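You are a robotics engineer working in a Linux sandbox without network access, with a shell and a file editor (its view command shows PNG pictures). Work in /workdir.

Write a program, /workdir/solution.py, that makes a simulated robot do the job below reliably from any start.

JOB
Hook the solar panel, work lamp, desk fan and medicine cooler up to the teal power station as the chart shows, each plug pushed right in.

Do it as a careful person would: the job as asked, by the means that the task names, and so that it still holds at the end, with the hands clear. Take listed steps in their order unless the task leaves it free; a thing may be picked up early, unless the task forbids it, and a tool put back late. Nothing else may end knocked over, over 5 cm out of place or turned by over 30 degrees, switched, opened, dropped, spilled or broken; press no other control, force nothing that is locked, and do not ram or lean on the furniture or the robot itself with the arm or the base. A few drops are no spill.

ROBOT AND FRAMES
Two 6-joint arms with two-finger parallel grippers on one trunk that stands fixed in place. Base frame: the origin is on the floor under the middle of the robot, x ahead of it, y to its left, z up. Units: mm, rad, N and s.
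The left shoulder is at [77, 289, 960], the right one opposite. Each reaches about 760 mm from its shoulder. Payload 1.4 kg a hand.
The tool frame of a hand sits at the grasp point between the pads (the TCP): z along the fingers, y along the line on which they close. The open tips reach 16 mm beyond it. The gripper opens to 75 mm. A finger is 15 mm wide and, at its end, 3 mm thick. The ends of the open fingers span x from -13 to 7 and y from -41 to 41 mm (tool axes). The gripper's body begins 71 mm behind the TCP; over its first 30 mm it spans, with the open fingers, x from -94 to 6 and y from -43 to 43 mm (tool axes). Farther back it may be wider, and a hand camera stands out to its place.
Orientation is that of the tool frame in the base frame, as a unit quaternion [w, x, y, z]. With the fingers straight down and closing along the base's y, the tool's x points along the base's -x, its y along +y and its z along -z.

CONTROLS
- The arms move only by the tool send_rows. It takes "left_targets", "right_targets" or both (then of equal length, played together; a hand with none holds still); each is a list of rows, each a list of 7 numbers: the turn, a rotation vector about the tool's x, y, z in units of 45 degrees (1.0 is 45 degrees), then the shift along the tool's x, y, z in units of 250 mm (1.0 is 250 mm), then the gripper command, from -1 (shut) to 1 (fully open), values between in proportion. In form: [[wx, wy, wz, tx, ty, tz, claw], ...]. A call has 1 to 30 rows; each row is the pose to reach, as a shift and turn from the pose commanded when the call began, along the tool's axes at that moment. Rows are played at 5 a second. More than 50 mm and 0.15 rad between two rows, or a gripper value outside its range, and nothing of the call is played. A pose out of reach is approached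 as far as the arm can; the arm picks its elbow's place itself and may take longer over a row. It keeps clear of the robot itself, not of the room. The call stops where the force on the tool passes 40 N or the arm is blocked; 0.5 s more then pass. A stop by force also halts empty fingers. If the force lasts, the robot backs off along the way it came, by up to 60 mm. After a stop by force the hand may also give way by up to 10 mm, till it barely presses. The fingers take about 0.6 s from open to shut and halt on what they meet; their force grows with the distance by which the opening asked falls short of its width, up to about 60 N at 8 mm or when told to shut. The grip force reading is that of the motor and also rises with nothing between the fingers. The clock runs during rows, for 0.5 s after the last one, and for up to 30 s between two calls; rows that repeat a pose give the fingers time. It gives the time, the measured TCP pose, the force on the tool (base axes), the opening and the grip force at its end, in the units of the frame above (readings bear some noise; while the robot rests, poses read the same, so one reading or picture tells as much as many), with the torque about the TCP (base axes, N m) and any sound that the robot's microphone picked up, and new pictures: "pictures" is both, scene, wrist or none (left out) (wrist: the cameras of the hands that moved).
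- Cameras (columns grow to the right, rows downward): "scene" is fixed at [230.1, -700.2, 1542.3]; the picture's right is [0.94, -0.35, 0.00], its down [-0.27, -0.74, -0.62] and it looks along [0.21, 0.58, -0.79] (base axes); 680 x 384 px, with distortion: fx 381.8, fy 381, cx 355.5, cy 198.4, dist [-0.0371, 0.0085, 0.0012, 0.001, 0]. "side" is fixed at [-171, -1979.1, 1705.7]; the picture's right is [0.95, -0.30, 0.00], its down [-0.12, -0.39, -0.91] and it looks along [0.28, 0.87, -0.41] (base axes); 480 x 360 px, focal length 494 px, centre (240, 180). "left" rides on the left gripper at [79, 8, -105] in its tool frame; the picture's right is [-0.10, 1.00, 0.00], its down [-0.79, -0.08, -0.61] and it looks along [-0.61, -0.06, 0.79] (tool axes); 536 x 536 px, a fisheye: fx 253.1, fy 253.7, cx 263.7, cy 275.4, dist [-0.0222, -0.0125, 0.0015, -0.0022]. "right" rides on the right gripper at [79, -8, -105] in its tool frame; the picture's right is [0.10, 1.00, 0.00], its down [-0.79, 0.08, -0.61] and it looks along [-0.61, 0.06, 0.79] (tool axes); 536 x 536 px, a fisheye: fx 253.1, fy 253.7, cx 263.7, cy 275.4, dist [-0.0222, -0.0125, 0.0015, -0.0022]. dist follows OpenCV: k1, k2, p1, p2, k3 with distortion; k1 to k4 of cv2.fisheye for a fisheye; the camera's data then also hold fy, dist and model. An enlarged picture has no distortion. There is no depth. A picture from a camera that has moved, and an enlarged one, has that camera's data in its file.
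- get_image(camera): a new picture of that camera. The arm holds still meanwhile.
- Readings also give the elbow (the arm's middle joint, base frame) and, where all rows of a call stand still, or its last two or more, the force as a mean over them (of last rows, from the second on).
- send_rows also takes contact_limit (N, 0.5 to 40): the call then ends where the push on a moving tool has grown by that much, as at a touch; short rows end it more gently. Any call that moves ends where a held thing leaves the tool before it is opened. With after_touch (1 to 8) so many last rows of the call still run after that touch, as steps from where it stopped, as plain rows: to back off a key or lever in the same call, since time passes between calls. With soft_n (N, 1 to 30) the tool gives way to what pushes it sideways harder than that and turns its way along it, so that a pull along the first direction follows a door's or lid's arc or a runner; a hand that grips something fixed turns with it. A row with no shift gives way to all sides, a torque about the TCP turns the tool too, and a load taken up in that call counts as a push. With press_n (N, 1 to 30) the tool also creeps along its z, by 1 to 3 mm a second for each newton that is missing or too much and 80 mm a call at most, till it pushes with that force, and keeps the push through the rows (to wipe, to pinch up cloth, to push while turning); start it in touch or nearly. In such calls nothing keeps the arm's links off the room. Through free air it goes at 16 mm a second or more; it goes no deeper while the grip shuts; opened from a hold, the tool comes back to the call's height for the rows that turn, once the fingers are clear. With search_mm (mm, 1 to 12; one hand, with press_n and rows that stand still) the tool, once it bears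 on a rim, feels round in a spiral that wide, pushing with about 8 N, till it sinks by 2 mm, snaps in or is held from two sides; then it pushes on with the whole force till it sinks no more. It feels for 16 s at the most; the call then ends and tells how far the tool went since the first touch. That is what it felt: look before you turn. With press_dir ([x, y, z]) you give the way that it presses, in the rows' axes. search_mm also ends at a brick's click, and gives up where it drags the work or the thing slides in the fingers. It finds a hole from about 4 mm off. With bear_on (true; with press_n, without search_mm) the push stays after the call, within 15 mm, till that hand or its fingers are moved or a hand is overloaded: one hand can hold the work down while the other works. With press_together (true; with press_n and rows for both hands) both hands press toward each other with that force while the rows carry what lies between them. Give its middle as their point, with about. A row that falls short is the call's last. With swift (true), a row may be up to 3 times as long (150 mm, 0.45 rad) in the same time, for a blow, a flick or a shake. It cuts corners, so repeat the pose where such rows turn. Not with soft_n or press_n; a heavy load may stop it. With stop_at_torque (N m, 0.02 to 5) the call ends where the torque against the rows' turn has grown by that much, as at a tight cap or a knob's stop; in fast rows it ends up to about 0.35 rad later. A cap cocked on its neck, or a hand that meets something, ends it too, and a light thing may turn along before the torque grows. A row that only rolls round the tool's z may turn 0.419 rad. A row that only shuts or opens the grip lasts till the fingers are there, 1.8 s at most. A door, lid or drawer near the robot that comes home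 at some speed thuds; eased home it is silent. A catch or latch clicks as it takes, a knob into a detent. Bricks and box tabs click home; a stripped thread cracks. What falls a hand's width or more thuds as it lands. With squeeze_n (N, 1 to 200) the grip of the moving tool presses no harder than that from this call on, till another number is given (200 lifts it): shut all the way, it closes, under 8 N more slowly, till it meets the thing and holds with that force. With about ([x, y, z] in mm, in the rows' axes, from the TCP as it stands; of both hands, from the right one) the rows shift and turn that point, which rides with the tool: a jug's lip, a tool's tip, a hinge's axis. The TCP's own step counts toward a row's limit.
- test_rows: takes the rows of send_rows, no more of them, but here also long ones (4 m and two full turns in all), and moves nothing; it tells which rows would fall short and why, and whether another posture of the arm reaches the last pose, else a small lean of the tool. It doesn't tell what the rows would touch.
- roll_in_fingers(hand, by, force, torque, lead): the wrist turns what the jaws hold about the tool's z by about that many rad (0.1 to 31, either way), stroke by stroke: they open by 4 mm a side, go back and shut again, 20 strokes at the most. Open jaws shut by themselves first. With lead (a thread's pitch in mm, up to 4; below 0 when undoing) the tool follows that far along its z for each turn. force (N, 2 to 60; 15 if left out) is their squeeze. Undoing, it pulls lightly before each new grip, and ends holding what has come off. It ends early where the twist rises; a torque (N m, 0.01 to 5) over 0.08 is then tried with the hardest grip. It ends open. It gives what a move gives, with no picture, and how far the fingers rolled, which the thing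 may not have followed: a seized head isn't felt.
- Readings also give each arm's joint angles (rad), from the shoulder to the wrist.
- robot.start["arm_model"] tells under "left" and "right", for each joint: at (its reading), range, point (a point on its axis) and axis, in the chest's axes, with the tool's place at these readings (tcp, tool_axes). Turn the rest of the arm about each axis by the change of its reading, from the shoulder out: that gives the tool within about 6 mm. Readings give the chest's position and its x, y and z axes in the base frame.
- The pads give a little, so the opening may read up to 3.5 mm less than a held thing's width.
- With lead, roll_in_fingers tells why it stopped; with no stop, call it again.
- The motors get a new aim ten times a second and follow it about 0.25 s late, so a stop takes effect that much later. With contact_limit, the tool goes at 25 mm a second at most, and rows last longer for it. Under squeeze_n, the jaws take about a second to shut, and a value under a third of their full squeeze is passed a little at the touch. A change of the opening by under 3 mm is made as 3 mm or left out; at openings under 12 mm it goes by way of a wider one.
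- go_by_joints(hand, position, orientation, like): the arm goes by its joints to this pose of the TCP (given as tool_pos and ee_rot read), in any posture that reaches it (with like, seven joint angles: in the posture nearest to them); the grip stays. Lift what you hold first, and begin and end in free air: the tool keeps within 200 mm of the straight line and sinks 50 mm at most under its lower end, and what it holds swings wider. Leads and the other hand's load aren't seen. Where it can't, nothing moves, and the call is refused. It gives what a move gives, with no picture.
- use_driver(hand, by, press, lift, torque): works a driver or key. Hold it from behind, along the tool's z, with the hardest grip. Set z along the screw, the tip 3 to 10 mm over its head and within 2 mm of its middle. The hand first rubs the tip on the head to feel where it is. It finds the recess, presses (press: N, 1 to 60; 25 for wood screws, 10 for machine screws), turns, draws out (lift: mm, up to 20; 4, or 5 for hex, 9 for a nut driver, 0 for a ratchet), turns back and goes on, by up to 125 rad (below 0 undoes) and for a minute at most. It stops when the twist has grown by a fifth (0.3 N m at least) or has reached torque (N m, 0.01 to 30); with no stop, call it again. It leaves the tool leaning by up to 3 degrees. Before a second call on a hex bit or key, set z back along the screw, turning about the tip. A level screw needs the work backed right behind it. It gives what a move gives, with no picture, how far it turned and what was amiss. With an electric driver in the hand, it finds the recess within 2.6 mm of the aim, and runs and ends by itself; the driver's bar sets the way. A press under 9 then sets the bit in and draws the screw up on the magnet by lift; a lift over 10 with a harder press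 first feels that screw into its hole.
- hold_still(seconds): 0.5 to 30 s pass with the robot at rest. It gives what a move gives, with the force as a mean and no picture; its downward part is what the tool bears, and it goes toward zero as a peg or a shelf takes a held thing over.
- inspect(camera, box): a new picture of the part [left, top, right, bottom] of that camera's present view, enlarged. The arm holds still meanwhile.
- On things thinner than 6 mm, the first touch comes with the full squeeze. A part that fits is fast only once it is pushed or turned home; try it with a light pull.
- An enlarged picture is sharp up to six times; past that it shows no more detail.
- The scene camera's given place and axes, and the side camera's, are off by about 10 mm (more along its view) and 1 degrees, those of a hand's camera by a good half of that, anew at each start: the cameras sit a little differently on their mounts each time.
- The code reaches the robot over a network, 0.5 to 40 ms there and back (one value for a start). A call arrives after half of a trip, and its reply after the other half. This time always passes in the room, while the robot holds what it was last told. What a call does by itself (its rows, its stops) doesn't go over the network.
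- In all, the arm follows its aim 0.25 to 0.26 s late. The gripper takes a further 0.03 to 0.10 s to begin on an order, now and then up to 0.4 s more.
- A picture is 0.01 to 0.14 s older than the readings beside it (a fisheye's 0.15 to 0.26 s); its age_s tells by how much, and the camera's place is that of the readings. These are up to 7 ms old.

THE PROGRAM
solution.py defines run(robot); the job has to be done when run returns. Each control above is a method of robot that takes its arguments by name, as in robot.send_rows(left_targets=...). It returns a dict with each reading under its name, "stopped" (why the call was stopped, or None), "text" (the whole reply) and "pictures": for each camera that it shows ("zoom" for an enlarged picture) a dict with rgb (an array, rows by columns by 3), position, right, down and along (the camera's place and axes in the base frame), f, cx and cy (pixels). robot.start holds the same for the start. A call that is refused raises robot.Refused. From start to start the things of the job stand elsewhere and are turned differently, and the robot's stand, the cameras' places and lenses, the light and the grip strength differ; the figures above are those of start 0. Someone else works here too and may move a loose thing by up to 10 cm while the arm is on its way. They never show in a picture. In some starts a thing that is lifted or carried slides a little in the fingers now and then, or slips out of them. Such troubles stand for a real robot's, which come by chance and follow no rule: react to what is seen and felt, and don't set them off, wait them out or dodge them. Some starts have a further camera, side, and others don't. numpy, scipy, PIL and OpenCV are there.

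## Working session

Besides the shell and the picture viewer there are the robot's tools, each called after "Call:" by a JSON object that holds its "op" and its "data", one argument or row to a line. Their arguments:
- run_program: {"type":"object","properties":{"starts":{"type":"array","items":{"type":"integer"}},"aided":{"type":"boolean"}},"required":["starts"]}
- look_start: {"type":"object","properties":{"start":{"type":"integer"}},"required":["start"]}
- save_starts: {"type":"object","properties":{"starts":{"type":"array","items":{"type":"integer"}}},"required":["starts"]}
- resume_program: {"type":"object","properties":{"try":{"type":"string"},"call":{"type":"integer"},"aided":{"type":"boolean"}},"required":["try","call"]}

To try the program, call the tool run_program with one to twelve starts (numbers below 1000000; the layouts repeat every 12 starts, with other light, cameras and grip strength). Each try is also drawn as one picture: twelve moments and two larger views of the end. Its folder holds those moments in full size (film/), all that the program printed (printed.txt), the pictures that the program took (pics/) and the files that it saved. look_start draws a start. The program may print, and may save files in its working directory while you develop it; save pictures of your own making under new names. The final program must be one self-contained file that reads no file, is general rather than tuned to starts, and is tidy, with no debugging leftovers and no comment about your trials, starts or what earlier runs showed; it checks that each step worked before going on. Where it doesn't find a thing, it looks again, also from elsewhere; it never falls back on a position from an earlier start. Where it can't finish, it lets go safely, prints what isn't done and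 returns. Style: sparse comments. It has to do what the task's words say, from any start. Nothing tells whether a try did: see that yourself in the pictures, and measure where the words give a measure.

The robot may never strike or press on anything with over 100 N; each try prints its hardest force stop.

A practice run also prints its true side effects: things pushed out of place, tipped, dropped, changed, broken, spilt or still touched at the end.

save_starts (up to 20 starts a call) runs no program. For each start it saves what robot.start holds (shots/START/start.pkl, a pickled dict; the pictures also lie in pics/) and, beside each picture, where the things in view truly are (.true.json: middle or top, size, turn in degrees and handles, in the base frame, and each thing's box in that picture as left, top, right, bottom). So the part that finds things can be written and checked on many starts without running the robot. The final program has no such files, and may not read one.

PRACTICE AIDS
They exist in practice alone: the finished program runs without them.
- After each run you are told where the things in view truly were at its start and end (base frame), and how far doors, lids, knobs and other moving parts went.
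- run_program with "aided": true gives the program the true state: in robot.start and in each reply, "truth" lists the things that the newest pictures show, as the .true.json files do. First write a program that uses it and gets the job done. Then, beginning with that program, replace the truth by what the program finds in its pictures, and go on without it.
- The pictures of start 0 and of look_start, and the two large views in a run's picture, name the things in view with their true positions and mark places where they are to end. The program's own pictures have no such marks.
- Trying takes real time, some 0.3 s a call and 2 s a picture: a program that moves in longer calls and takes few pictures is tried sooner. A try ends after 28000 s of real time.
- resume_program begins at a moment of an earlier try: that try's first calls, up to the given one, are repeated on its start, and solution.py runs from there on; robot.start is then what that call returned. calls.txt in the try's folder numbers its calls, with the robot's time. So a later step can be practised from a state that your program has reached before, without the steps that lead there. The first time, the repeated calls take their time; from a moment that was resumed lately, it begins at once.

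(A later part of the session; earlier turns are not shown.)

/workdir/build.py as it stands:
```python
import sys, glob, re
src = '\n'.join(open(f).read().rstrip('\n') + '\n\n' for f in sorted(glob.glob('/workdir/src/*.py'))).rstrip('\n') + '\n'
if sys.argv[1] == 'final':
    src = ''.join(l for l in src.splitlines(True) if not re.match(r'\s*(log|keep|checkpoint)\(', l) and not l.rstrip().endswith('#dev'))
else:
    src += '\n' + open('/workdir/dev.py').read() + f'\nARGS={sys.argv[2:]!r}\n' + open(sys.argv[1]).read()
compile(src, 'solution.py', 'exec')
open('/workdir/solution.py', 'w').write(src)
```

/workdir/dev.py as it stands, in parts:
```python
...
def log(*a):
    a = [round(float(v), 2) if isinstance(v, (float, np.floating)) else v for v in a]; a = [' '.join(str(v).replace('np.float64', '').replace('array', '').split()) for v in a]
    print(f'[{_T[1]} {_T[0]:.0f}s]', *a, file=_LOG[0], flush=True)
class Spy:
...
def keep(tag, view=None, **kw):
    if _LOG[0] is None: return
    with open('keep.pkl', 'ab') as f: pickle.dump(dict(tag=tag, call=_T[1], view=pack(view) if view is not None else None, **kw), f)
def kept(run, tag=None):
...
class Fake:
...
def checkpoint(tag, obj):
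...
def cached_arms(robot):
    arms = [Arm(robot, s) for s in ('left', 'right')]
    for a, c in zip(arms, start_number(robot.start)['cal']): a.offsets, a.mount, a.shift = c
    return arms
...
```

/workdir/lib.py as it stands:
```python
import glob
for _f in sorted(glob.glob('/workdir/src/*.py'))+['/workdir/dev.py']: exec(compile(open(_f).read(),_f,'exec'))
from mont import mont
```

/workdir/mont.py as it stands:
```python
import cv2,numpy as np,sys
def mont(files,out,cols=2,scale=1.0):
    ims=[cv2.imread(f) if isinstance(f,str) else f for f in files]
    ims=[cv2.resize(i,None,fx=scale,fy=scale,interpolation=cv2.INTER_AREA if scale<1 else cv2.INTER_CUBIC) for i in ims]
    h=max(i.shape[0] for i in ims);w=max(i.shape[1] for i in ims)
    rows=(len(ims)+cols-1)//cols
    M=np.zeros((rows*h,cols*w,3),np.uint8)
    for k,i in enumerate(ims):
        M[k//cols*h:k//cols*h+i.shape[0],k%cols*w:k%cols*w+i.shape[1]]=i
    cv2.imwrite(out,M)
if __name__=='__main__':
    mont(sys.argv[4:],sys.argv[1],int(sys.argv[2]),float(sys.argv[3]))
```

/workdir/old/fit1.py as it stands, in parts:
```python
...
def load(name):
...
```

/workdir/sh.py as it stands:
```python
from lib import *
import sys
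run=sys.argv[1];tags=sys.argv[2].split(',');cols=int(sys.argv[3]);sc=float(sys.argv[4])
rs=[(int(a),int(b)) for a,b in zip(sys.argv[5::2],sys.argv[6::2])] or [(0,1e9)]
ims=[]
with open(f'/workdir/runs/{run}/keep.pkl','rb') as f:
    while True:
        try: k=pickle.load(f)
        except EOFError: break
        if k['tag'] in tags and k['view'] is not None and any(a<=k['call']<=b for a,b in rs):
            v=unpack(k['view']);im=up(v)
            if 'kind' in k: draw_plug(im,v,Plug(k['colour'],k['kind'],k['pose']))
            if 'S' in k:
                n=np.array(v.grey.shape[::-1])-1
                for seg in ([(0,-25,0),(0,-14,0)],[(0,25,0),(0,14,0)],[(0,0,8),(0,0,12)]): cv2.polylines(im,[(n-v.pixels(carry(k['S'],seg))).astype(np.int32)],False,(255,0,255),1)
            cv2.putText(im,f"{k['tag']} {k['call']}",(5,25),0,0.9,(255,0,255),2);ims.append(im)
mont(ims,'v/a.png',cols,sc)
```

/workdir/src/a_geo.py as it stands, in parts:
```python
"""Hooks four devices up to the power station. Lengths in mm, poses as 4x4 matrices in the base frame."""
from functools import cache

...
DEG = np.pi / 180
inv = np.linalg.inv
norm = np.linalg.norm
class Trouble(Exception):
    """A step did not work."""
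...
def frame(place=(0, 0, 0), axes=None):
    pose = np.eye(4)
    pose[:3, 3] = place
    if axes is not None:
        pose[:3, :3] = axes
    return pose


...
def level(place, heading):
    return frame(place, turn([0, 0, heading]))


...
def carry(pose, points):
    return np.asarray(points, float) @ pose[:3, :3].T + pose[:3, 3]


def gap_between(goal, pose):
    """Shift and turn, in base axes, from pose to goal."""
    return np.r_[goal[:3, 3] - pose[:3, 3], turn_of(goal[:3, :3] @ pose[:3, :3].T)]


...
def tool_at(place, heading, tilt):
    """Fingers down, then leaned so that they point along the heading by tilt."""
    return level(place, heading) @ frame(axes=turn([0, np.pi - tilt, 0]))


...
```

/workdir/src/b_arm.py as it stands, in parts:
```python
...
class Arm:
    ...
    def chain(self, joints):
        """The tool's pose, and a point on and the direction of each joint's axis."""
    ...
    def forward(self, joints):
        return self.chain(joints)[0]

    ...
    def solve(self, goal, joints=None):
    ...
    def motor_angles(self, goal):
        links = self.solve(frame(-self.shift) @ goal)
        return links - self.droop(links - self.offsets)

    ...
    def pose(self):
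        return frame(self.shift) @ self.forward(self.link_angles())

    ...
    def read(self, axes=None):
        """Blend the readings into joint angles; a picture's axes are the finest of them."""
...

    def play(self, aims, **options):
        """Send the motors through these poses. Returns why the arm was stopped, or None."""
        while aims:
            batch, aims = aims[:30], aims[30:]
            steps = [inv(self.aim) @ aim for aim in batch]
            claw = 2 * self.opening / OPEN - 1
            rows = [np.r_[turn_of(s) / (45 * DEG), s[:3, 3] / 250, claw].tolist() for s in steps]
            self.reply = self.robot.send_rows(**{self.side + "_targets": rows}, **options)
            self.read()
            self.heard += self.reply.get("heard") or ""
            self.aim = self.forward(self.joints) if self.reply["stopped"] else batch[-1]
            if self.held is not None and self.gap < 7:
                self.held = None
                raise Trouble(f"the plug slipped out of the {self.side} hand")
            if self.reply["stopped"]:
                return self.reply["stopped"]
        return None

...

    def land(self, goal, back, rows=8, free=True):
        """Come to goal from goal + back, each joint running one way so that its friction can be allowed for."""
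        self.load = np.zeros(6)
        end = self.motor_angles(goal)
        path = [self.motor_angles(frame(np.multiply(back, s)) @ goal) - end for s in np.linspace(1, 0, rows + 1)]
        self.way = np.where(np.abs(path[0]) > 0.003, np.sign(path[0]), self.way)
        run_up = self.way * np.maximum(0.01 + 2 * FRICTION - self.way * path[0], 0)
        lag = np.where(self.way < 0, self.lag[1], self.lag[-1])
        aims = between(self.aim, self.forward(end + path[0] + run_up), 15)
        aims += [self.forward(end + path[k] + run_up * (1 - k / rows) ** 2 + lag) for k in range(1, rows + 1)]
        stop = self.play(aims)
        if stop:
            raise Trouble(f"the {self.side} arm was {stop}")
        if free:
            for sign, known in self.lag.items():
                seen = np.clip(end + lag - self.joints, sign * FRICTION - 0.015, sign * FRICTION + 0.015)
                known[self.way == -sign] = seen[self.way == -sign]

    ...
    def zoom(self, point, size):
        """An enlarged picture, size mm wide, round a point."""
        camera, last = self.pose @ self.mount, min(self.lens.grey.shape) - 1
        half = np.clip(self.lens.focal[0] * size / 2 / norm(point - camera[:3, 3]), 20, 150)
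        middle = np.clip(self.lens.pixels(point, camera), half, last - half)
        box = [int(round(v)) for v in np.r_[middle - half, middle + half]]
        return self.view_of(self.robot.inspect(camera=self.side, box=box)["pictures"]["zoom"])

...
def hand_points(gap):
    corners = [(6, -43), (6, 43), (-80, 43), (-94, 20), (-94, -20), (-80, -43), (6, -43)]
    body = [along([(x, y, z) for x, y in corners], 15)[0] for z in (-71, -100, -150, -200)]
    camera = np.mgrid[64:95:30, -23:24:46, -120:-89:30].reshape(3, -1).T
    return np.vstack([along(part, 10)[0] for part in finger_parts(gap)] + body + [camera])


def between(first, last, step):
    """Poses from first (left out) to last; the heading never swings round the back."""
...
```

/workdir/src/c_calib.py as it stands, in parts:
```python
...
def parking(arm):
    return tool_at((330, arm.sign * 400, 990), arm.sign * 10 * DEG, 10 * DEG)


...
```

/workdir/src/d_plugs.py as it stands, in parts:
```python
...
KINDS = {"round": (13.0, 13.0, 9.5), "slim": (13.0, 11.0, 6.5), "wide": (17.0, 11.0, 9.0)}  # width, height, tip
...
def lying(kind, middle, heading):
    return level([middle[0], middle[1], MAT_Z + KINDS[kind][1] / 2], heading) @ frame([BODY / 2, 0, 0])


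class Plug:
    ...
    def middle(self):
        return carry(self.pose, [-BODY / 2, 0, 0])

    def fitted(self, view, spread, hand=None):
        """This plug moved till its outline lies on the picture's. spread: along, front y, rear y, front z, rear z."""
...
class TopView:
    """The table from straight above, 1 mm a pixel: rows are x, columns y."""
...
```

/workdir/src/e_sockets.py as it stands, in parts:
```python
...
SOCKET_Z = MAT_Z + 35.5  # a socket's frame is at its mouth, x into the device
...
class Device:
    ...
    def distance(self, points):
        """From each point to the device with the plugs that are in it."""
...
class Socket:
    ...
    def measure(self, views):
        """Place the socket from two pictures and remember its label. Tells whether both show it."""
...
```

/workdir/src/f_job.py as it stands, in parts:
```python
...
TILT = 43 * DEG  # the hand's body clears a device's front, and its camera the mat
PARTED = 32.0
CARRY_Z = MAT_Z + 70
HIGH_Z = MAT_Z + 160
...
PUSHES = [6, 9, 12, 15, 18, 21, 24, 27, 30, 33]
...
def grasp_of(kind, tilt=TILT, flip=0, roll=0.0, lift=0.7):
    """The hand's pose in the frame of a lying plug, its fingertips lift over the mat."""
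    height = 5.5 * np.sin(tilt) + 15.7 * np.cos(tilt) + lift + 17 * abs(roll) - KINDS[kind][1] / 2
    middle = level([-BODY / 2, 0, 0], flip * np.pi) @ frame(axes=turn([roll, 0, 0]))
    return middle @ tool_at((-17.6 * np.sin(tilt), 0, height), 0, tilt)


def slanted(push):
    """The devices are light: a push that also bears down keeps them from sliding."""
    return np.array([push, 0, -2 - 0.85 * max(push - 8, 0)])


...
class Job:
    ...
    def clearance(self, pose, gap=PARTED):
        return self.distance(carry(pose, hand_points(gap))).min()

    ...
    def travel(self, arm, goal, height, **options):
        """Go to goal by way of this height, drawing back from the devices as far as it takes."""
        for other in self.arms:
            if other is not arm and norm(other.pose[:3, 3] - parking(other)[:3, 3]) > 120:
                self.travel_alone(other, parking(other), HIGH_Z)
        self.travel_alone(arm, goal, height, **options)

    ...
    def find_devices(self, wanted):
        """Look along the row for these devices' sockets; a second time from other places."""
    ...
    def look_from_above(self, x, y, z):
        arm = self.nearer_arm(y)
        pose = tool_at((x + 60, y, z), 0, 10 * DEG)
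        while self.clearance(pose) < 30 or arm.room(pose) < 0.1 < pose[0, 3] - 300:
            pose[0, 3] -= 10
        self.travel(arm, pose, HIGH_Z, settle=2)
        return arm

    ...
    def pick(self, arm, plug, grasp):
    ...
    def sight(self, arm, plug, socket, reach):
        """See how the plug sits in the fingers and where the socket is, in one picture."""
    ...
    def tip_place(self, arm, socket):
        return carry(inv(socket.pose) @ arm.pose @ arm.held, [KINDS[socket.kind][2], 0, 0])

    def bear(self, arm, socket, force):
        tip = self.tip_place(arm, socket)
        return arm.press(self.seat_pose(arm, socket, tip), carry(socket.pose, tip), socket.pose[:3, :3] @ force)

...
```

```bash
cd /workdir; cut -c1-400 runs/015_start0/log.txt
```

```text
[2 4s] start mid [-0.66 -2.08 -0.3 -1.42 1.15 -0.04] half [ 2.71 11.33 8.42 5.89 5.29 7.53]
[3 5s] sync same [1.88 9.39 8.05 4.64 6.9 7.44]
[5 9s] synced mid [-1.64 0.67 -3.15 2.64 -1.37 -1.44] half [ 4.83 12.18 7.07 6.56 8.31 5.87]
[8 16s] moved mid [ 2.36 -2.88 -0.8 -1.69 4.47 0.62] half [4.65 8.92 6.69 9.57 6.04 4.96]
[9 16s] sync same [ 6.78 6.05 5.06 6.85 10.79 5.96]
[11 20s] synced mid [ 1.58 0.48 -1.09 1.31 1.97 -2.26] half [ 4.46 8.5 10.37 5.35 7.29 6.42]
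[12 21s] sync meas [-0.12 0. -1.43 0.47 -0.43 0.58]
[14 26s] synced mid [ 1.89 -0.77 0.13 3.4 1.44 0.93] half [ 3.49 10.77 5.9 6.95 6.98 4.42]
[15 27s] REPLY send_rows ["stopped in row 1 (right hand): the force on the tool changed by as much as was asked; the commanded pose now lies on the row's line, as far along as the tool got"]
[17 31s] after stop mid [ 1.98 0.5 -1.77 -0.3 0.3 0.84] half [5.49 8.88 8.8 7.13 9.1 5.05]
[18 32s] sync meas [ 1.82 1.58 0.24 -1.64 0.21 -0.14]
[20 36s] synced mid [ 0.37 -0.16 -3.16 0.39 0.45 1.41] half [ 3.7 13.82 6.55 9.05 8.63 4.41]
[22 40s] REPLY send_rows ['stopped in row 15 (right hand): the force on the tool passed its limit at 46 N (the readings are from after the stop); the commanded pose is now the measured one']
[22 40s] [ 381.79 -200.98 757.6 ] [-0.6 -0.3 0.7]
[23 41s] sync in contact [-1.03 0.9 0.11 0.24 0.11 0.27]
[26 46s] after blocked mid [-0.39 -1.9 0.81 -3.3 -1.75 0.21] half [ 3.89 11.12 7.01 8.02 6.73 4.65]
[27 47s] sync [2.37 7.27 7.61 4.53 4.83 4.53]
[29 51s] synced mid [ 0.03 -0.48 -3.05 1.97 1.93 1.49] half [ 4.17 11.27 7.53 7.84 7.21 4.05]
[30 51s] REPLY test_rows ['every row is in reach']
[30 51s] every row is in reach
[32 56s] REPLY send_rows ['right hand out of reach, approached as far as the arm can: row 10 (row 10: joint 4 at its end (1 is at the shoulder); short by 3.0 mm and 0.0 rad)']
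[32 56s] [ 403.9 -698. 1000.9]
[33 59s] [397.39 -98.34 997.29]
[35 63s] after short mid [-589.78 -293.5 321.31 -127.97 -283.09 -529.18] half [ 4.03 14.53 1.06 10.5 -7.23 5.67]
```

```bash
cd /workdir; cat > t6.py <<'E'
from lib import *
ims=[]
for k in kept('014_start1','plug'):
    if k['call'] in (100,691,557,873):
        p=Plug(k['colour'],k['kind'],k['pose']);near=TopView([k['view']],p.middle[:2]+[[-60],[60]]);print(k['call'],k['view'].pose[:3,3]-p.middle)
        ims.append(np.hstack([near.rgb[::-1,::-1,::-1].clip(0,255)]+[np.dstack([m[::-1,::-1]*255]*3) for m in near.maps.values()]).astype(np.uint8))
cv2.imwrite('v/a.png',cv2.resize(np.vstack(ims),None,fx=1.6,fy=1.6))
E
python3 t6.py; python3 sh.py 014_start1 own,missed 4 0.6 420 436 467 467 492 492 702 715; cp v/a.png v/b.png; python3 t6.py >/dev/null
```

```text
100 [-33.77   6.43 248.9 ]
557 [-51.04  -3.59 254.56]
691 [-45.49 -11.67 255.18]
873 [-31.73  13.42 250.14]Traceback (most recent call last):
  File "/workdir/t6.py", line 7, in <module>
    cv2.imwrite('v/a.png',cv2.resize(np.vstack(ims),None,fx=1.6,fy=1.6))
                                     ~~~~~~~~~^^^^^
    return _nx.concatenate(arrs, 0, dtype=dtype, casting=casting)
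           ~~~~~~~~~~~~~~~^^^^^^^^^^^^^^^^^^^^^^^^^^^^^^^^^^^^^^^
ValueError: all the input array dimensions except for the concatenation axis must match exactly, but along dimension 1, the array at index 0 has size 600 and the array at index 2 has size 595
Traceback (most recent call last):
  File "/workdir/t6.py", line 7, in <module>
    cv2.imwrite('v/a.png',cv2.resize(np.vstack(ims),None,fx=1.6,fy=1.6))
                                     ~~~~~~~~~^^^^^
ValueError: all the input array dimensions except for the concatenation axis must match exactly, but along dimension 1, the array at index 0 has size 600 and the array at index 2 has size 595
```

View /workdir/v/a.png

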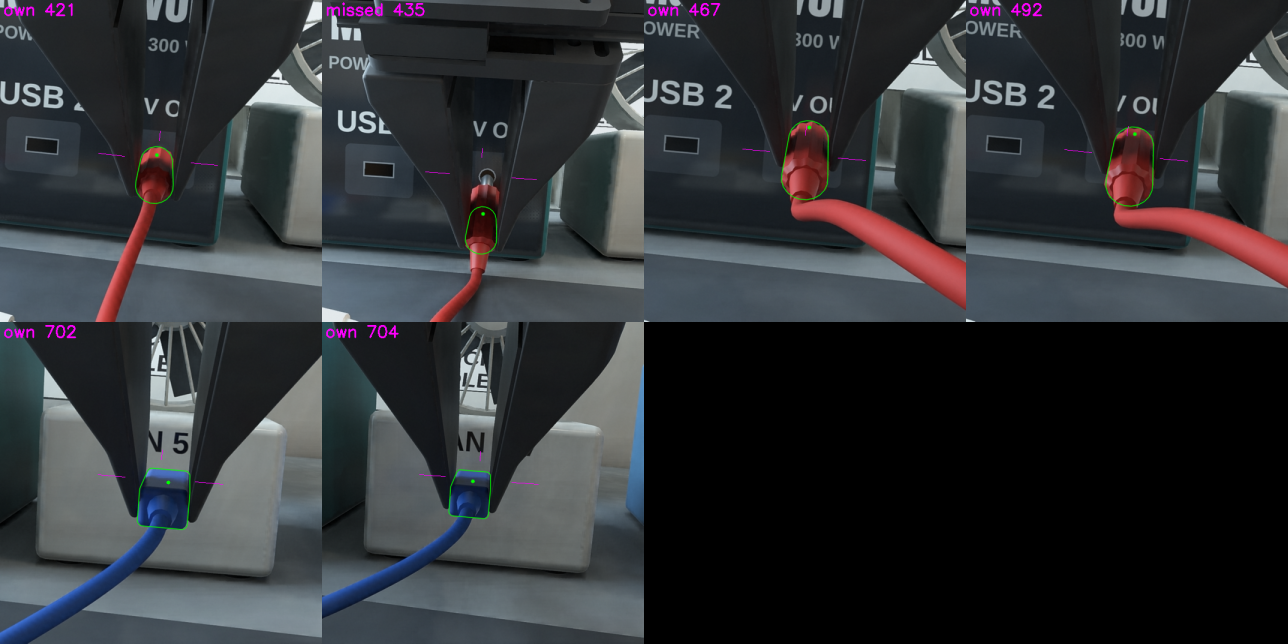

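View /workdir/v/b.png

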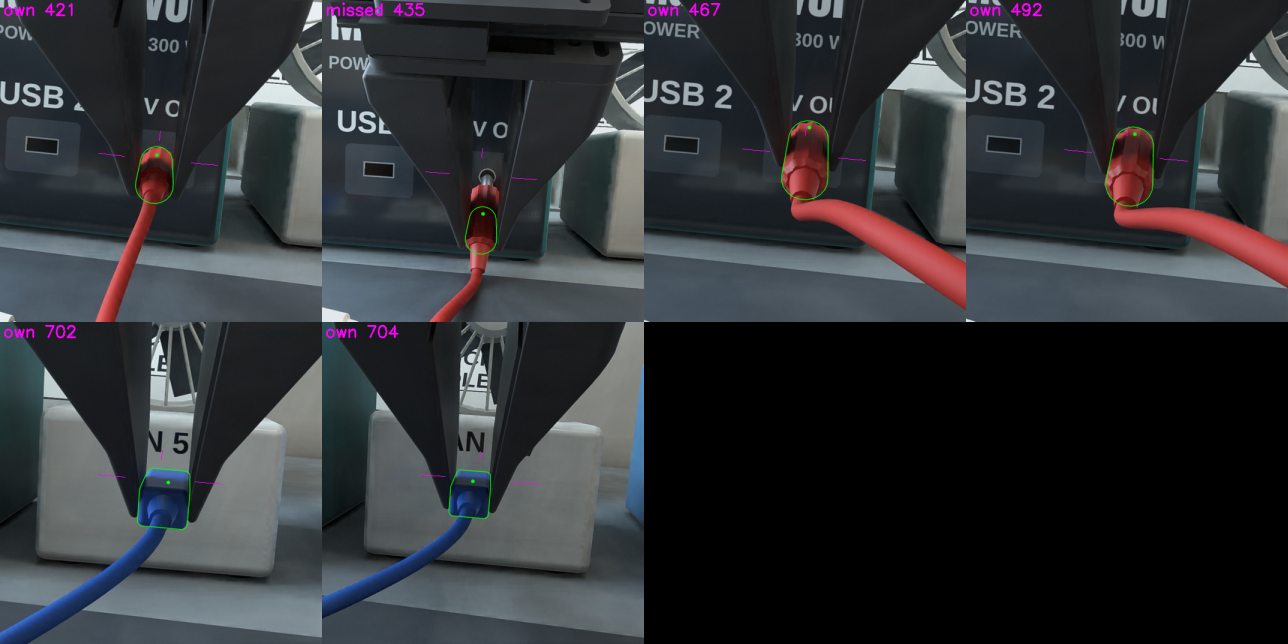

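```bash
cd /workdir; python3 - <<'E'
p='/workdir/src/b_arm.py';s=open(p).read()
a=s.index("            self.aim = self.forward(self.joints) if self.reply");b=s.index("    def land(")
s=s[:a]+'''            self.aim = batch[-1]
            stop = self.reply["stopped"] or ("out of reach" if "out of reach" in self.reply["text"] else None)
            if stop:
                self.take_aim()
            if self.held is not None and self.gap < 7:
                self.held = None
                raise Trouble(f"the plug slipped out of the {self.side} hand")
            if stop:
                return stop
        return None

    def take_aim(self):
        """Rows count from the commanded pose, which a stop changes: set it anew, to where the arm is."""
        self.aim = self.forward(self.joints)
        orientation = np.roll(Rotation.from_matrix(self.aim[:3, :3]).as_quat(), 1)
        with suppress(self.robot.Refused):
            self.reply = self.robot.go_by_joints(hand=self.side, position=self.aim[:3, 3].tolist(),
                                                 orientation=orientation.tolist(),
                                                 like=list(self.reply[self.side + "_joint angles"]))
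            self.read()

    def wait(self, rows):
        return self.play([self.aim] * rows)

    def move(self, aims):
        """Play poses that lie in free air."""
        self.load = np.zeros(6)
        stop = self.play(aims)
        if stop:
            raise Trouble(f"the {self.side} arm was {stop}")

    def go(self, *goals, step=30.0, settle=0):
        aims = [self.aim]
        for goal in goals:
            aims += between(aims[-1], self.forward(self.motor_angles(goal)), step)
        self.move(aims[1:] + aims[-1:] * settle)
        if np.abs(self.solve(self.aim, self.joints) - self.joints).max() > 0.06:
            log('HELD UP', self.solve(self.aim, self.joints) - self.joints)
            self.take_aim()
            raise Trouble(f"the {self.side} arm was held up")

'''+s[b:]
s=s.replace('''        stop = self.play(aims)
        if stop:
            raise Trouble(f"the {self.side} arm was {stop}")
        if free:''','''        self.move(aims)
        if free:''').replace("def play(self, aims, **options)","def play(self, aims)").replace('rows}, **options)','rows})')
open(p,'w').write(s)
p='/workdir/src/a_geo.py';s=open(p).read()
s=s.replace('from functools','from contextlib import suppress\nfrom functools')
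open(p,'w').write(s)
E
sed -i 's/p.middle\[:2\]+\[\[-60\],\[60\]\]/p.middle[:2].round()+[[-60],[60]]/' t6.py; python3 t6.py; grep -n "L.go" e2.py e3.py; cat side.py
cat > e6.py <<'E'
def run(robot):
    robot=Spy(robot);t=time.time()
    try:
        job=Job(robot);job.arms=L,R=cached_arms(robot)
        n=[i for i in range(3) if norm(np.array(pickle.load(open(f'/workdir/cal/{i}.pkl','rb'))['key'])-robot.start['pictures']['scene']['position'])<.01][0]
        job.area=np.array([[335,-440],[440,385.]])
        for a in job.arms: a.opening=PARTED;a.go(parking(a))
        job.find_devices(list(job.devices.values()))
        S={s.label:s for s in job.sockets}
        socket,colour,xy,h={1:(S['12 V IN'],'yellow',(345,-62),90),0:(S['USB 2'],'white',(458,-428),-85),2:(S['FAN 5 V'],'white',(452,15),90)}[n]
        if n==2: socket,colour,xy,h=S['USB 2'],'white',(462,-358),-90
        v=job.look_from_above(*xy,HIGH_Z).zoom(np.r_[xy,747],110)
        plug=Plug(colour,socket.kind,lying(socket.kind,xy,h*DEG)).fitted(v,[4.5,2.5,2.5,.3,.3]);log(plug.middle,plug.score)
        job.measure(R,socket);job.pick(R,plug,grasp_of(plug.kind))
        job.travel(R,job.seat_pose(R,socket,(-45,0,8)),CARRY_Z,step=16,settle=2)
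        L.opening=75
        W=socket.pose@tool_at((-75,190,60),-80*DEG,38*DEG);L.go(frame([0,0,100])@W,W,settle=2)
        job.sight(R,plug,socket,7);checkpoint('ready',(job,plug,socket))
        ang=[0,0]
        def seat_pose(arm,socket,place):
            tip=frame([KINDS[socket.kind][2],0,0]);pitch=np.arcsin((tool_at((0,0,0),0,TILT)@arm.held)[2,0])
            hand=tool_at((0,0,0),ang[1]*DEG,TILT-np.clip(pitch,-.1,.06)+ang[0]*DEG)
            return socket.pose@frame(place-(hand@arm.held@tip)[:3,3])@hand
        job.seat_pose=seat_pose
        def st(): return job.tip_place(R,socket)
        for pitch,yaw,k in ((0,0,1),(0,0,.3),(4,0,1),(-2,0,1),(0,4,1),(0,-4,1),(7,0,1),(4,0,.3),(0,0,1)):
            ang[:]=pitch,yaw
            R.land(seat_pose(R,socket,(-7,0,0)),-20*socket.pose[:3,0]);job.sight(R,plug,socket,4);R.heard=''
            R.land(seat_pose(R,socket,(1.5,0,0)),-20*socket.pose[:3,0],free=False)
            log('CASE',pitch,yaw,k,'landed',st(),'inhand',np.arcsin((tool_at((0,0,0),0,TILT)@R.held)[2,0])/DEG,'clear',job.clearance(seat_pose(R,socket,(KINDS[plug.kind][2],0,0)),13));first=st()
            for push in PUSHES[:-1]:
                stop=job.bear(R,socket,slanted(push)*[1,1,k if push>8 else 1])
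                log(' ',push,st(),'rot',gap_between(R.pose,seat_pose(R,socket,(0,0,0)))[3:]/DEG,R.force,R.reply['right_torque'],R.heard)
                if R.heard or stop or norm((st()-first)[1:])>4.5 or st()[0]>14: break
            keep('w',L.zoom(carry(socket.pose,[-20,0,40]),150))
            job.bear(R,socket,slanted(push/2));job.bear(R,socket,np.zeros(3));log(' rest',st())
            keep('w',L.zoom(carry(socket.pose,[-20,0,0]),70))
            for pull in (4,8,11,14,17,20,23,26):
                job.bear(R,socket,slanted(pull)*[-1,1,.6])
                if st()[0]<-1: break
            log(' out at',pull,st())
            R.go(seat_pose(R,socket,(-35,0,3)),step=10,settle=2);job.sight(R,plug,socket,7)
    except Exception: log(traceback.format_exc());print('CRASH')
    log('END real',time.time()-t)
E
python3 build.py e6.py
```

```text
100 [-33.77   6.43 248.9 ]
557 [-51.04  -3.59 254.56]
691 [-45.49 -11.67 255.18]
873 [-31.73  13.42 250.14]
e2.py:18:    L.go(tool_at((400,230,900),0,20*DEG))
e2.py:20:    L.go(tool_at((450,90,830),-90*DEG,40*DEG),settle=3)
e2.py:26:    L.go(tool_at((465,0,800),-85*DEG,50*DEG),settle=4)
e3.py:58:    L.go(tool_at((450,0,900),-70*DEG,50*DEG),tool_at((478,-110,822),-82*DEG,62*DEG),settle=2)
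from lib import *
import sys
run=sys.argv[1];x,y,h=map(float,sys.argv[2:5]);sel=[int(c) for c in sys.argv[5:]]
S=level([x,y,778],h*DEG);out=[]
for k in kept(run,'w'):
    if sel and k['call'] not in sel: continue
    v=k['view'];zz,xx=np.mgrid[15:-15:-.1,10:-55:-.1]
    im=np.ascontiguousarray(lookup(v.rgb,v.pixels(carry(S,np.dstack([xx,0*xx,zz]))))[...,::-1].astype(np.uint8))
    for i in range(0,650,50):
        for j in range(0,300,50): cv2.circle(im,(i,j),3 if (i,j)==(100,150) else 1,(0,0,255),-1)
    cv2.putText(im,str(k['call']),(5,25),0,0.9,(255,0,255),2);out.append(im)
print(carry(inv(S),v.pose[:3,3]))
mont(out,'v/a.png',2 if len(out)<5 else 3,1 if len(out)<5 else .75)
```

View /workdir/v/a.png

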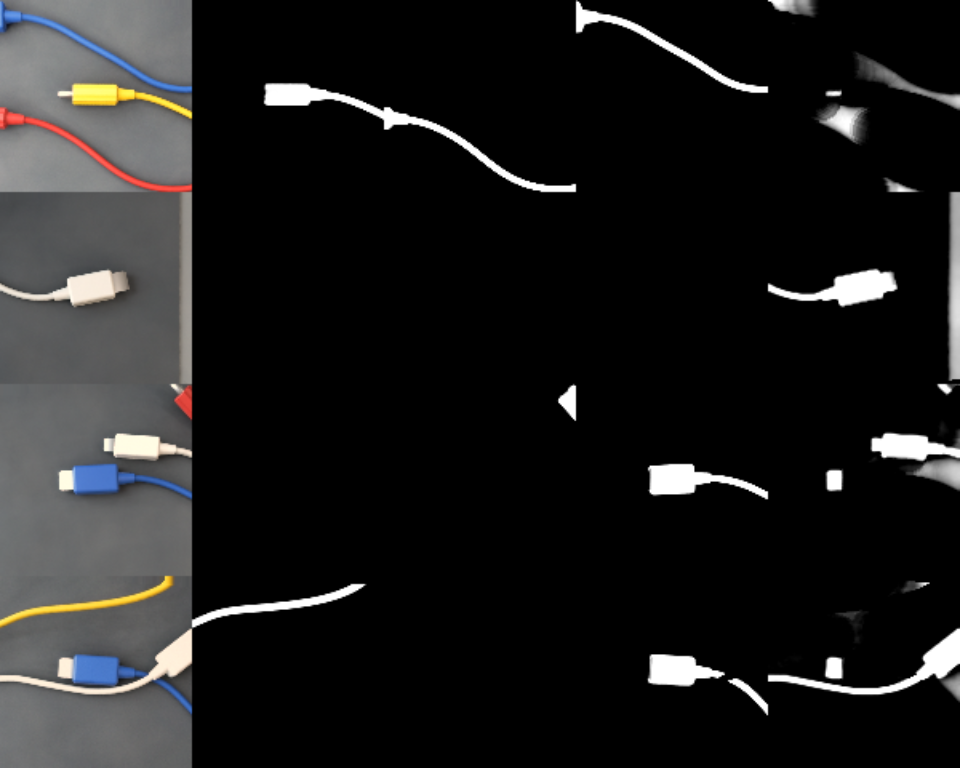

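Call:
{"op": "run_program", "data": {
  "starts": [0,1,2],
  "aided": true
}}

```text
start 0: the program ran to its end; ended at 85 s after 49 calls; force stops 1, the hardest at 85 N; side effects: pw white lead b is still touched; picture: runs/016_start0/film.png
truly, at the start (base frame, mm): yellow lead middle [366.0, -251.0, 744.0]; yellow round plug middle [376.0, -63.0, 748.0], turned -3.0 degrees; yellow round plug middle [356.0, -440.0, 748.0], turned 177.0 degrees; white lead middle [448.0, -234.0, 744.0]; white slim plug middle [435.0, -47.0, 747.0], turned 4.0 degrees; white wide plug middle [460.0, -423.0, 747.0], turned -176.0 degrees; blue lead middle [433.0, 201.0, 744.0]; blue wide plug middle [418.0, 389.0, 747.0], turned 5.0 degrees; blue slim plug middle [448.0, 14.0, 747.0], turned -176.0 degrees; red lead middle [332.0, 199.0, 744.0]; red round plug middle [331.0, 388.0, 748.0], turned 0.0 degrees; red round plug middle [332.0, 10.0, 748.0], turned -180.0 degrees; work lamp middle [596.0, 151.0, 814.0], turned -98.0 degrees; teal power station middle [611.0, -28.0, 819.0], turned -91.0 degrees; solar panel middle [631.0, 302.0, 883.0], turned -90.0 degrees; desk fan middle [586.0, -214.0, 827.0], turned -89.0 degrees
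truly, at the end (base frame, mm): yellow lead middle [366.0, -251.0, 744.0]; yellow round plug middle [372.0, -62.0, 749.0], turned 2.0 degrees; yellow round plug middle [356.0, -440.0, 748.0], turned 177.0 degrees; white lead middle [470.0, -90.0, 752.0]; white slim plug middle [392.0, -54.0, 747.0], turned 40.0 degrees; white wide plug middle [478.0, -53.0, 770.0], turned -91.0 degrees; blue lead middle [433.0, 201.0, 744.0]; blue wide plug middle [418.0, 389.0, 747.0], turned 5.0 degrees; blue slim plug middle [448.0, 14.0, 747.0], turned -176.0 degrees; red lead middle [332.0, 199.0, 744.0]; red round plug middle [331.0, 388.0, 748.0], turned 0.0 degrees; red round plug middle [332.0, 10.0, 748.0], turned -180.0 degrees; work lamp middle [596.0, 151.0, 814.0], turned -98.0 degrees; teal power station middle [611.0, -28.0, 819.0], turned -91.0 degrees; desk fan middle [586.0, -214.0, 827.0], turned -89.0 degrees; solar panel middle [631.0, 302.0, 883.0], turned -90.0 degrees
CRASH

start 1: the program ran to its end; ended at 110 s after 63 calls; force stops 1, the hardest at 59 N; side effects: pw yellow lead a is still touched; picture: runs/016_start1/film.png
truly, at the start (base frame, mm): yellow lead middle [350.0, -252.0, 744.0]; yellow round plug middle [351.0, -63.0, 748.0], turned 0.0 degrees; yellow round plug middle [349.0, -441.0, 748.0], turned 180.0 degrees; white lead middle [425.0, -243.0, 744.0]; white slim plug middle [428.0, -56.0, 747.0], turned -1.0 degrees; white wide plug middle [422.0, -432.0, 747.0], turned 179.0 degrees; blue lead middle [421.0, 198.0, 744.0]; blue wide plug middle [418.0, 387.0, 747.0], turned 1.0 degrees; blue slim plug middle [424.0, 11.0, 747.0], turned -179.0 degrees; red lead middle [353.0, 196.0, 744.0]; red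 round plug middle [355.0, 385.0, 748.0], turned -1.0 degrees; red round plug middle [350.0, 7.0, 748.0], turned 179.0 degrees; teal power station middle [579.0, -30.0, 819.0], turned -90.0 degrees; desk fan middle [592.0, -212.0, 827.0], turned -86.0 degrees; work lamp middle [613.0, 138.0, 814.0], turned -90.0 degrees; medicine cooler middle [598.0, -370.0, 804.0], turned -92.0 degrees
truly, at the end (base frame, mm): yellow lead middle [381.0, -304.0, 749.0]; yellow round plug middle [449.0, -343.0, 769.0], turned -90.0 degrees; yellow round plug middle [348.0, -444.0, 749.0], turned -178.0 degrees; white lead middle [413.0, -245.0, 744.0]; white slim plug middle [428.0, -56.0, 747.0], turned -1.0 degrees; white wide plug middle [418.0, -439.0, 747.0], turned -162.0 degrees; blue lead middle [421.0, 198.0, 744.0]; blue wide plug middle [418.0, 387.0, 747.0], turned 1.0 degrees; blue slim plug middle [424.0, 11.0, 747.0], turned -179.0 degrees; red lead middle [353.0, 196.0, 744.0]; red round plug middle [355.0, 385.0, 748.0], turned -1.0 degrees; red round plug middle [350.0, 7.0, 748.0], turned 179.0 degrees; desk fan middle [592.0, -212.0, 827.0], turned -86.0 degrees; medicine cooler middle [611.0, -365.0, 804.0], turned -97.0 degrees; teal power station middle [579.0, -30.0, 819.0], turned -90.0 degrees; gauze box middle [410.0, -585.0, 759.0], turned 3.0 degrees
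CRASH

start 2: the program ran to its end; ended at 42 s after 23 calls; force stops 0; side effects: pw fan is still touched; picture: runs/016_start2/film.png
truly, at the start (base frame, mm): yellow lead middle [346.0, -223.0, 744.0]; yellow round plug middle [337.0, -34.0, 748.0], turned 3.0 degrees; yellow round plug middle [355.0, -412.0, 748.0], turned -177.0 degrees; white lead middle [462.0, -173.0, 744.0]; white slim plug middle [457.0, 14.0, 747.0], turned 2.0 degrees; white wide plug middle [468.0, -362.0, 747.0], turned -178.0 degrees; blue lead middle [413.0, 206.0, 744.0]; blue wide plug middle [417.0, 395.0, 747.0], turned -1.0 degrees; blue slim plug middle [409.0, 18.0, 747.0], turned 179.0 degrees; red lead middle [393.0, 143.0, 746.0]; red round plug middle [450.0, 317.0, 748.0], turned -7.0 degrees; red round plug middle [402.0, -58.0, 748.0], turned 173.0 degrees; teal power station middle [601.0, -24.0, 819.0], turned -96.0 degrees; desk fan middle [570.0, -210.0, 827.0], turned -90.0 degrees; work lamp middle [621.0, 163.0, 814.0], turned -90.0 degrees; solar panel middle [639.0, 307.0, 883.0], turned -89.0 degrees
truly, at the end (base frame, mm): yellow lead middle [346.0, -223.0, 744.0]; yellow round plug middle [337.0, -34.0, 748.0], turned 3.0 degrees; yellow round plug middle [355.0, -412.0, 748.0], turned -177.0 degrees; white lead middle [462.0, -173.0, 744.0]; white slim plug middle [457.0, 14.0, 747.0], turned 2.0 degrees; white wide plug middle [468.0, -362.0, 747.0], turned -178.0 degrees; blue lead middle [413.0, 206.0, 744.0]; blue wide plug middle [417.0, 395.0, 747.0], turned -1.0 degrees; blue slim plug middle [409.0, 18.0, 747.0], turned 179.0 degrees; red lead middle [393.0, 143.0, 746.0]; red round plug middle [450.0, 317.0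, 748.0], turned -7.0 degrees; red round plug middle [402.0, -58.0, 748.0], turned 173.0 degrees; medicine cooler middle [600.0, -353.0, 804.0], turned -90.0 degrees; desk fan middle [570.0, -210.0, 827.0], turned -90.0 degrees; gauze box middle [410.0, -585.0, 759.0], turned 3.0 degrees; address label middle [590.0, -620.0, 815.0], turned -90.0 degrees
CRASH
```

```bash
cd /workdir; for i in 0 1 2; do echo == $i; grep -v -E "ray |place |^ +(File|\^|~)" runs/016_start$i/log.txt | cut -c1-220; done
```

```text
== 0
[15 28s] [ 457.54 -432.63 747.43] 0.77
[19 34s] measure USB 2 [541.9 -58.43 777.08] [-1.28 1.48 -0.42] -1.76 0.95
[22 42s] down [ 0.65 0.37 -0.4 ] [-0.15 -0.3 0.42]
[23 43s] grip 16.2 [ 0.47 0.34 -0.52]
[27 56s] sight 0.77 [ 0.12 0.21 -1.41 0. 0.4 0.24]
[27 56s] follow -0.09 0.71 0.97
[27 56s] CHECKPOINT ready
[29 59s] sight 0.82 [-0.02 0.07 -0.02 0. -0.01 0.05]
[29 59s] follow 0.12 -0.25 0.96
[30 61s] CASE 0 0 1 landed [-0.68 0.65 0.06] inhand -0.56 clear 8.43
[31 63s]  6 [-0.79 0.98 0.19] rot [-0.14 0.29 0.09] [-3.39 1.2 -0.59] [-0.03, 0.13, 0.02] 
[32 64s]  9 [0.54 0.58 0.25] rot [ 0.03 0.11 -0.03] [-6.43 0.62 0.42] [-0.03, 0.12, 0.02] 
[33 65s]  12 [1.53 0.07 0.05] rot [ 0.07 -0.03 -0.15] [-9.65 0.27 3.49] [-0.04, 0.01, 0.01] 
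[34 66s]  15 [ 2.54 -0.3 -0.26] rot [ 0.17 -0.17 -0.22] [-12.67 0.3 4.47] [-0.05, 0.05, 0.0] 
[35 68s]  18 [ 4.78 -0.62 -0.44] rot [ 0.4 -0.55 -0.3 ] [-14.39 1.31 7.18] [0.0, 0.06, 0.04] 
[36 69s]  21 [ 7.09 -1.09 -0.76] rot [ 0.48 -0.83 -0.4 ] [-19.32 0.46 9.27] [-0.01, -0.04, 0.07] snap
[39 72s] rest [ 8.21 -1.27 0.71]
[46 82s] REPLY send_rows ['heard: pop', 'stopped in row 2 (right hand): the force on the tool passed its limit at 85 N (the readings are from after the stop); the commanded pose is now the measured one']
[47 83s] out at 20 [-42.5 -4.58 -28.58]
[49 85s] sight 0.41 [-2.68 0.61 -3.02 -0. -5.9 0.24]
[49 85s] Traceback (most recent call last): File "solution.py", line 1469, in run R.go(seat_pose(R,socket,(-35,0,3)),step=10,settle=2);job.sight(R,plug,socket,7) ~~~~~~~~~^^^^^^^^^^^^^^^^^ File "solution.py", line 1242, 
[49 85s] END real 102.83
== 1
[15 28s] [344.28 -62.36 748.51] 0.9
[19 35s] measure 12 V IN [ 505.54 -349.89 777.68] [0.39 0.27 0.18] -2.29 0.76
[22 43s] down [-0.15 -0.58 -0.32] [-0.36 -0.13 -0.21]
[23 44s] grip 11.3 [ 0.08 -0.21 -0.22]
[27 58s] sight 0.83 [-0.13 0.17 0.1 -0. -1.19 -0.24]
[27 58s] follow -0.5 0.69 0.86
[27 58s] CHECKPOINT ready
[29 61s] sight 0.85 [-0.31 0.05 0.17 0. -0.25 0.06]
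[29 61s] follow 0.42 -0.51 0.88
[30 64s] CASE 0 0 1 landed [ 0.81 -1.27 -0.39] inhand 1.68 clear 2.68
[31 65s]  6 [ 1.6 -0.91 0.42] rot [ 0.18 -0.12 -0.08] [-1.51 -0.19 -1.95] [0.03, 0.2, -0.01] 
[32 67s]  9 [ 3.44 -0.71 0.3 ] rot [ 0.19 -0.57 -0.02] [-4.59 0.03 -2.61] [0.02, 0.14, -0.05] 
[33 68s]  12 [ 5.27 -0.05 -0.09] rot [ 0.27 -0.83 0.06] [-8.85 0.63 -0.16] [0.03, 0.0, 0.02] 
[34 69s]  15 [ 8.02 -0.11 -0.01] rot [ 0.04 -0.98 -0.02] [-10.72 0.12 0.9 ] [0.02, 0.05, 0.0] 
[35 70s]  18 [10.31 -0.05 -0.51] rot [ 0.09 -1.09 0.06] [-16.22 0.85 6.28] [0.0, 0.01, -0.05] snap
[38 74s] rest [11.02 0.95 0.07]
[43 81s] REPLY send_rows ['heard: pop', 'stopped in row 5 (right hand): the force on the tool passed its limit at 59 N (the readings are from after the stop); the commanded pose is now the measured one']
[44 82s] out at 14 [-34.68 4.14 -29.05]
[46 83s] sight 0.78 [ 0.75 0.27 6.25 -0. -13.7 0.47]
[46 83s] follow -0.59 0.32 0.94
[48 86s] sight 0.78 [-0.85 0.06 0.39 0. -0.07 0.14]
[48 86s] follow 0.26 -0.36 0.85
[49 88s] CASE 0 0 0.3 landed [ 0.62 -1.11 0.75] inhand 15.44 clear -1.76
[50 90s]  6 [ 1.78 -1.06 -0.09] rot [ 0.07 -0.13 -0.1 ] [-2.81 0.3 -1.68] [0.02, 0.09, 0.0] 
[51 92s]  9 [ 1.91 -0.23 0.16] rot [ 0.19 -0.16 -0.05] [-7.53 0.71 -2.82] [-0.01, 0.08, -0.01] 
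[52 94s]  12 [2.07 0.42 0.09] rot [ 0.21 -0.19 0.05] [-8.98 0.36 -1.76] [0.04, 0.15, -0.04] 
[53 95s]  15 [ 2.02 0.88 -0.16] rot [ 0.26 -0.13 0.05] [-14.03 0.35 -0.66] [0.04, 0.09, 0.03] 
[54 97s]  18 [ 1.86 1.33 -0.25] rot [ 0.29 -0.14 0.02] [-14.34 -0.01 -0.25] [0.05, 0.14, 0.01] 
[55 98s]  21 [17.04 9.95 7.12] rot [ 1.11 -4. 1.65] [-9.27 1.66 -6.67] [-0.02, 0.36, 0.01] 
[58 103s] rest [17.49 12.61 0.29]
[61 107s] out at 8 [-14.95 15.04 -22.23]
[63 110s] sight 0.78 [-0. -0.03 -0.24 0. 1.28 -0.03]
[63 110s] follow 1.83 0.76 0.15
[63 110s] Traceback (most recent call last): File "solution.py", line 1469, in run R.go(seat_pose(R,socket,(-35,0,3)),step=10,settle=2);job.sight(R,plug,socket,7) ~~~~~~~~~^^^^^^^^^^^^^^^^^ File "solution.py", line 1245,
[63 110s] END real 154.91
== 2
[15 27s] [ 462.01 -362.16 747.24] 0.78
[19 32s] measure USB 2 [527.52 -42.08 776.15] [ 3.69 -1.62 -1.35] -6.75 0.94
[21 38s] REPLY send_rows ['the right forearm leant on something, up to 7 N']
[22 40s] REPLY send_rows ['the right forearm leant on something, up to 11 N']
[22 40s] down [10.22 1.32 10.49] [ 0.23 -2.23 0.07]
[23 42s] REPLY send_rows ['the right forearm leant on something, up to 4 N']
[23 42s] grip 0.0 [9.86 0.56 9.46]
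[23 42s] Traceback (most recent call last): File "solution.py", line 1441, in run job.measure(R,socket);job.pick(R,plug,grasp_of(plug.kind)) ~~~~~~~~^^^^^^^^^^^^^^^^^^^^^^^^^^^^ File "solution.py", line 1214, in pick rai
[23 42s] END real 33.6
```

```bash
cd /workdir
cat > t7.py <<'E'
from lib import *
st=kept('005_start2','start')[0]['start'];L,R=cached_arms(Fake(st))
P=lying('wide',(462,-362),-88*DEG)@grasp_of('wide');P=frame([-10,-1.3,-10.5])@P
pose,piv,ways=R.chain(R.solve(frame(-R.shift)@P));print(piv+R.shift);print(carry(inv(pose),piv));print(ways@pose[:3,:3])
fan=Device('desk fan');fan.pose=level([502,-201,SOCKET_Z],0);pts=carry(P,hand_points(32));d=fan.distance(pts);print(d.min(),hand_points(32)[d.argmin()],fan.distance(piv+R.shift))
E
python3 t7.py; python3 sh.py 016_start1 w 4 0.6; cp v/a.png v/b.png; python3 - <<'E'
import cv2,numpy as np
a=cv2.imread('/workdir/runs/016_start2/film.png')[600:,:];b=cv2.imread('/workdir/v/b.png')[:,:1280]
cv2.imwrite('/workdir/v/a.png',np.vstack([a,b]))
E
```

```text
[[  56.75 -302.32  923.16]
 [  76.7  -300.64  964.06]
 [ 268.11 -284.94 1145.13]
 [ 451.94 -269.82  973.  ]
 [ 488.03 -266.89  897.34]
 [ 449.61 -294.2   873.26]]
[[ -73.96 -392.88 -171.3 ]
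 [-101.14 -372.88 -201.88]
 [-218.04 -181.05 -340.45]
 [ -94.29    3.2  -220.49]
 [ -41.47   39.37 -166.31]
 [ -44.02    0.02 -131.  ]]
[[-0.68  0.   -0.73]
 [ 0.73 -0.05 -0.68]
 [ 0.73 -0.05 -0.68]
 [ 0.73 -0.05 -0.68]
 [-0.06 -1.   -0.  ]
 [-0.   -0.    1.  ]]
30.16003045840868 [   6.   43. -100.] [463.38 455.21 347.93  96.16  40.46  86.3 ]
```

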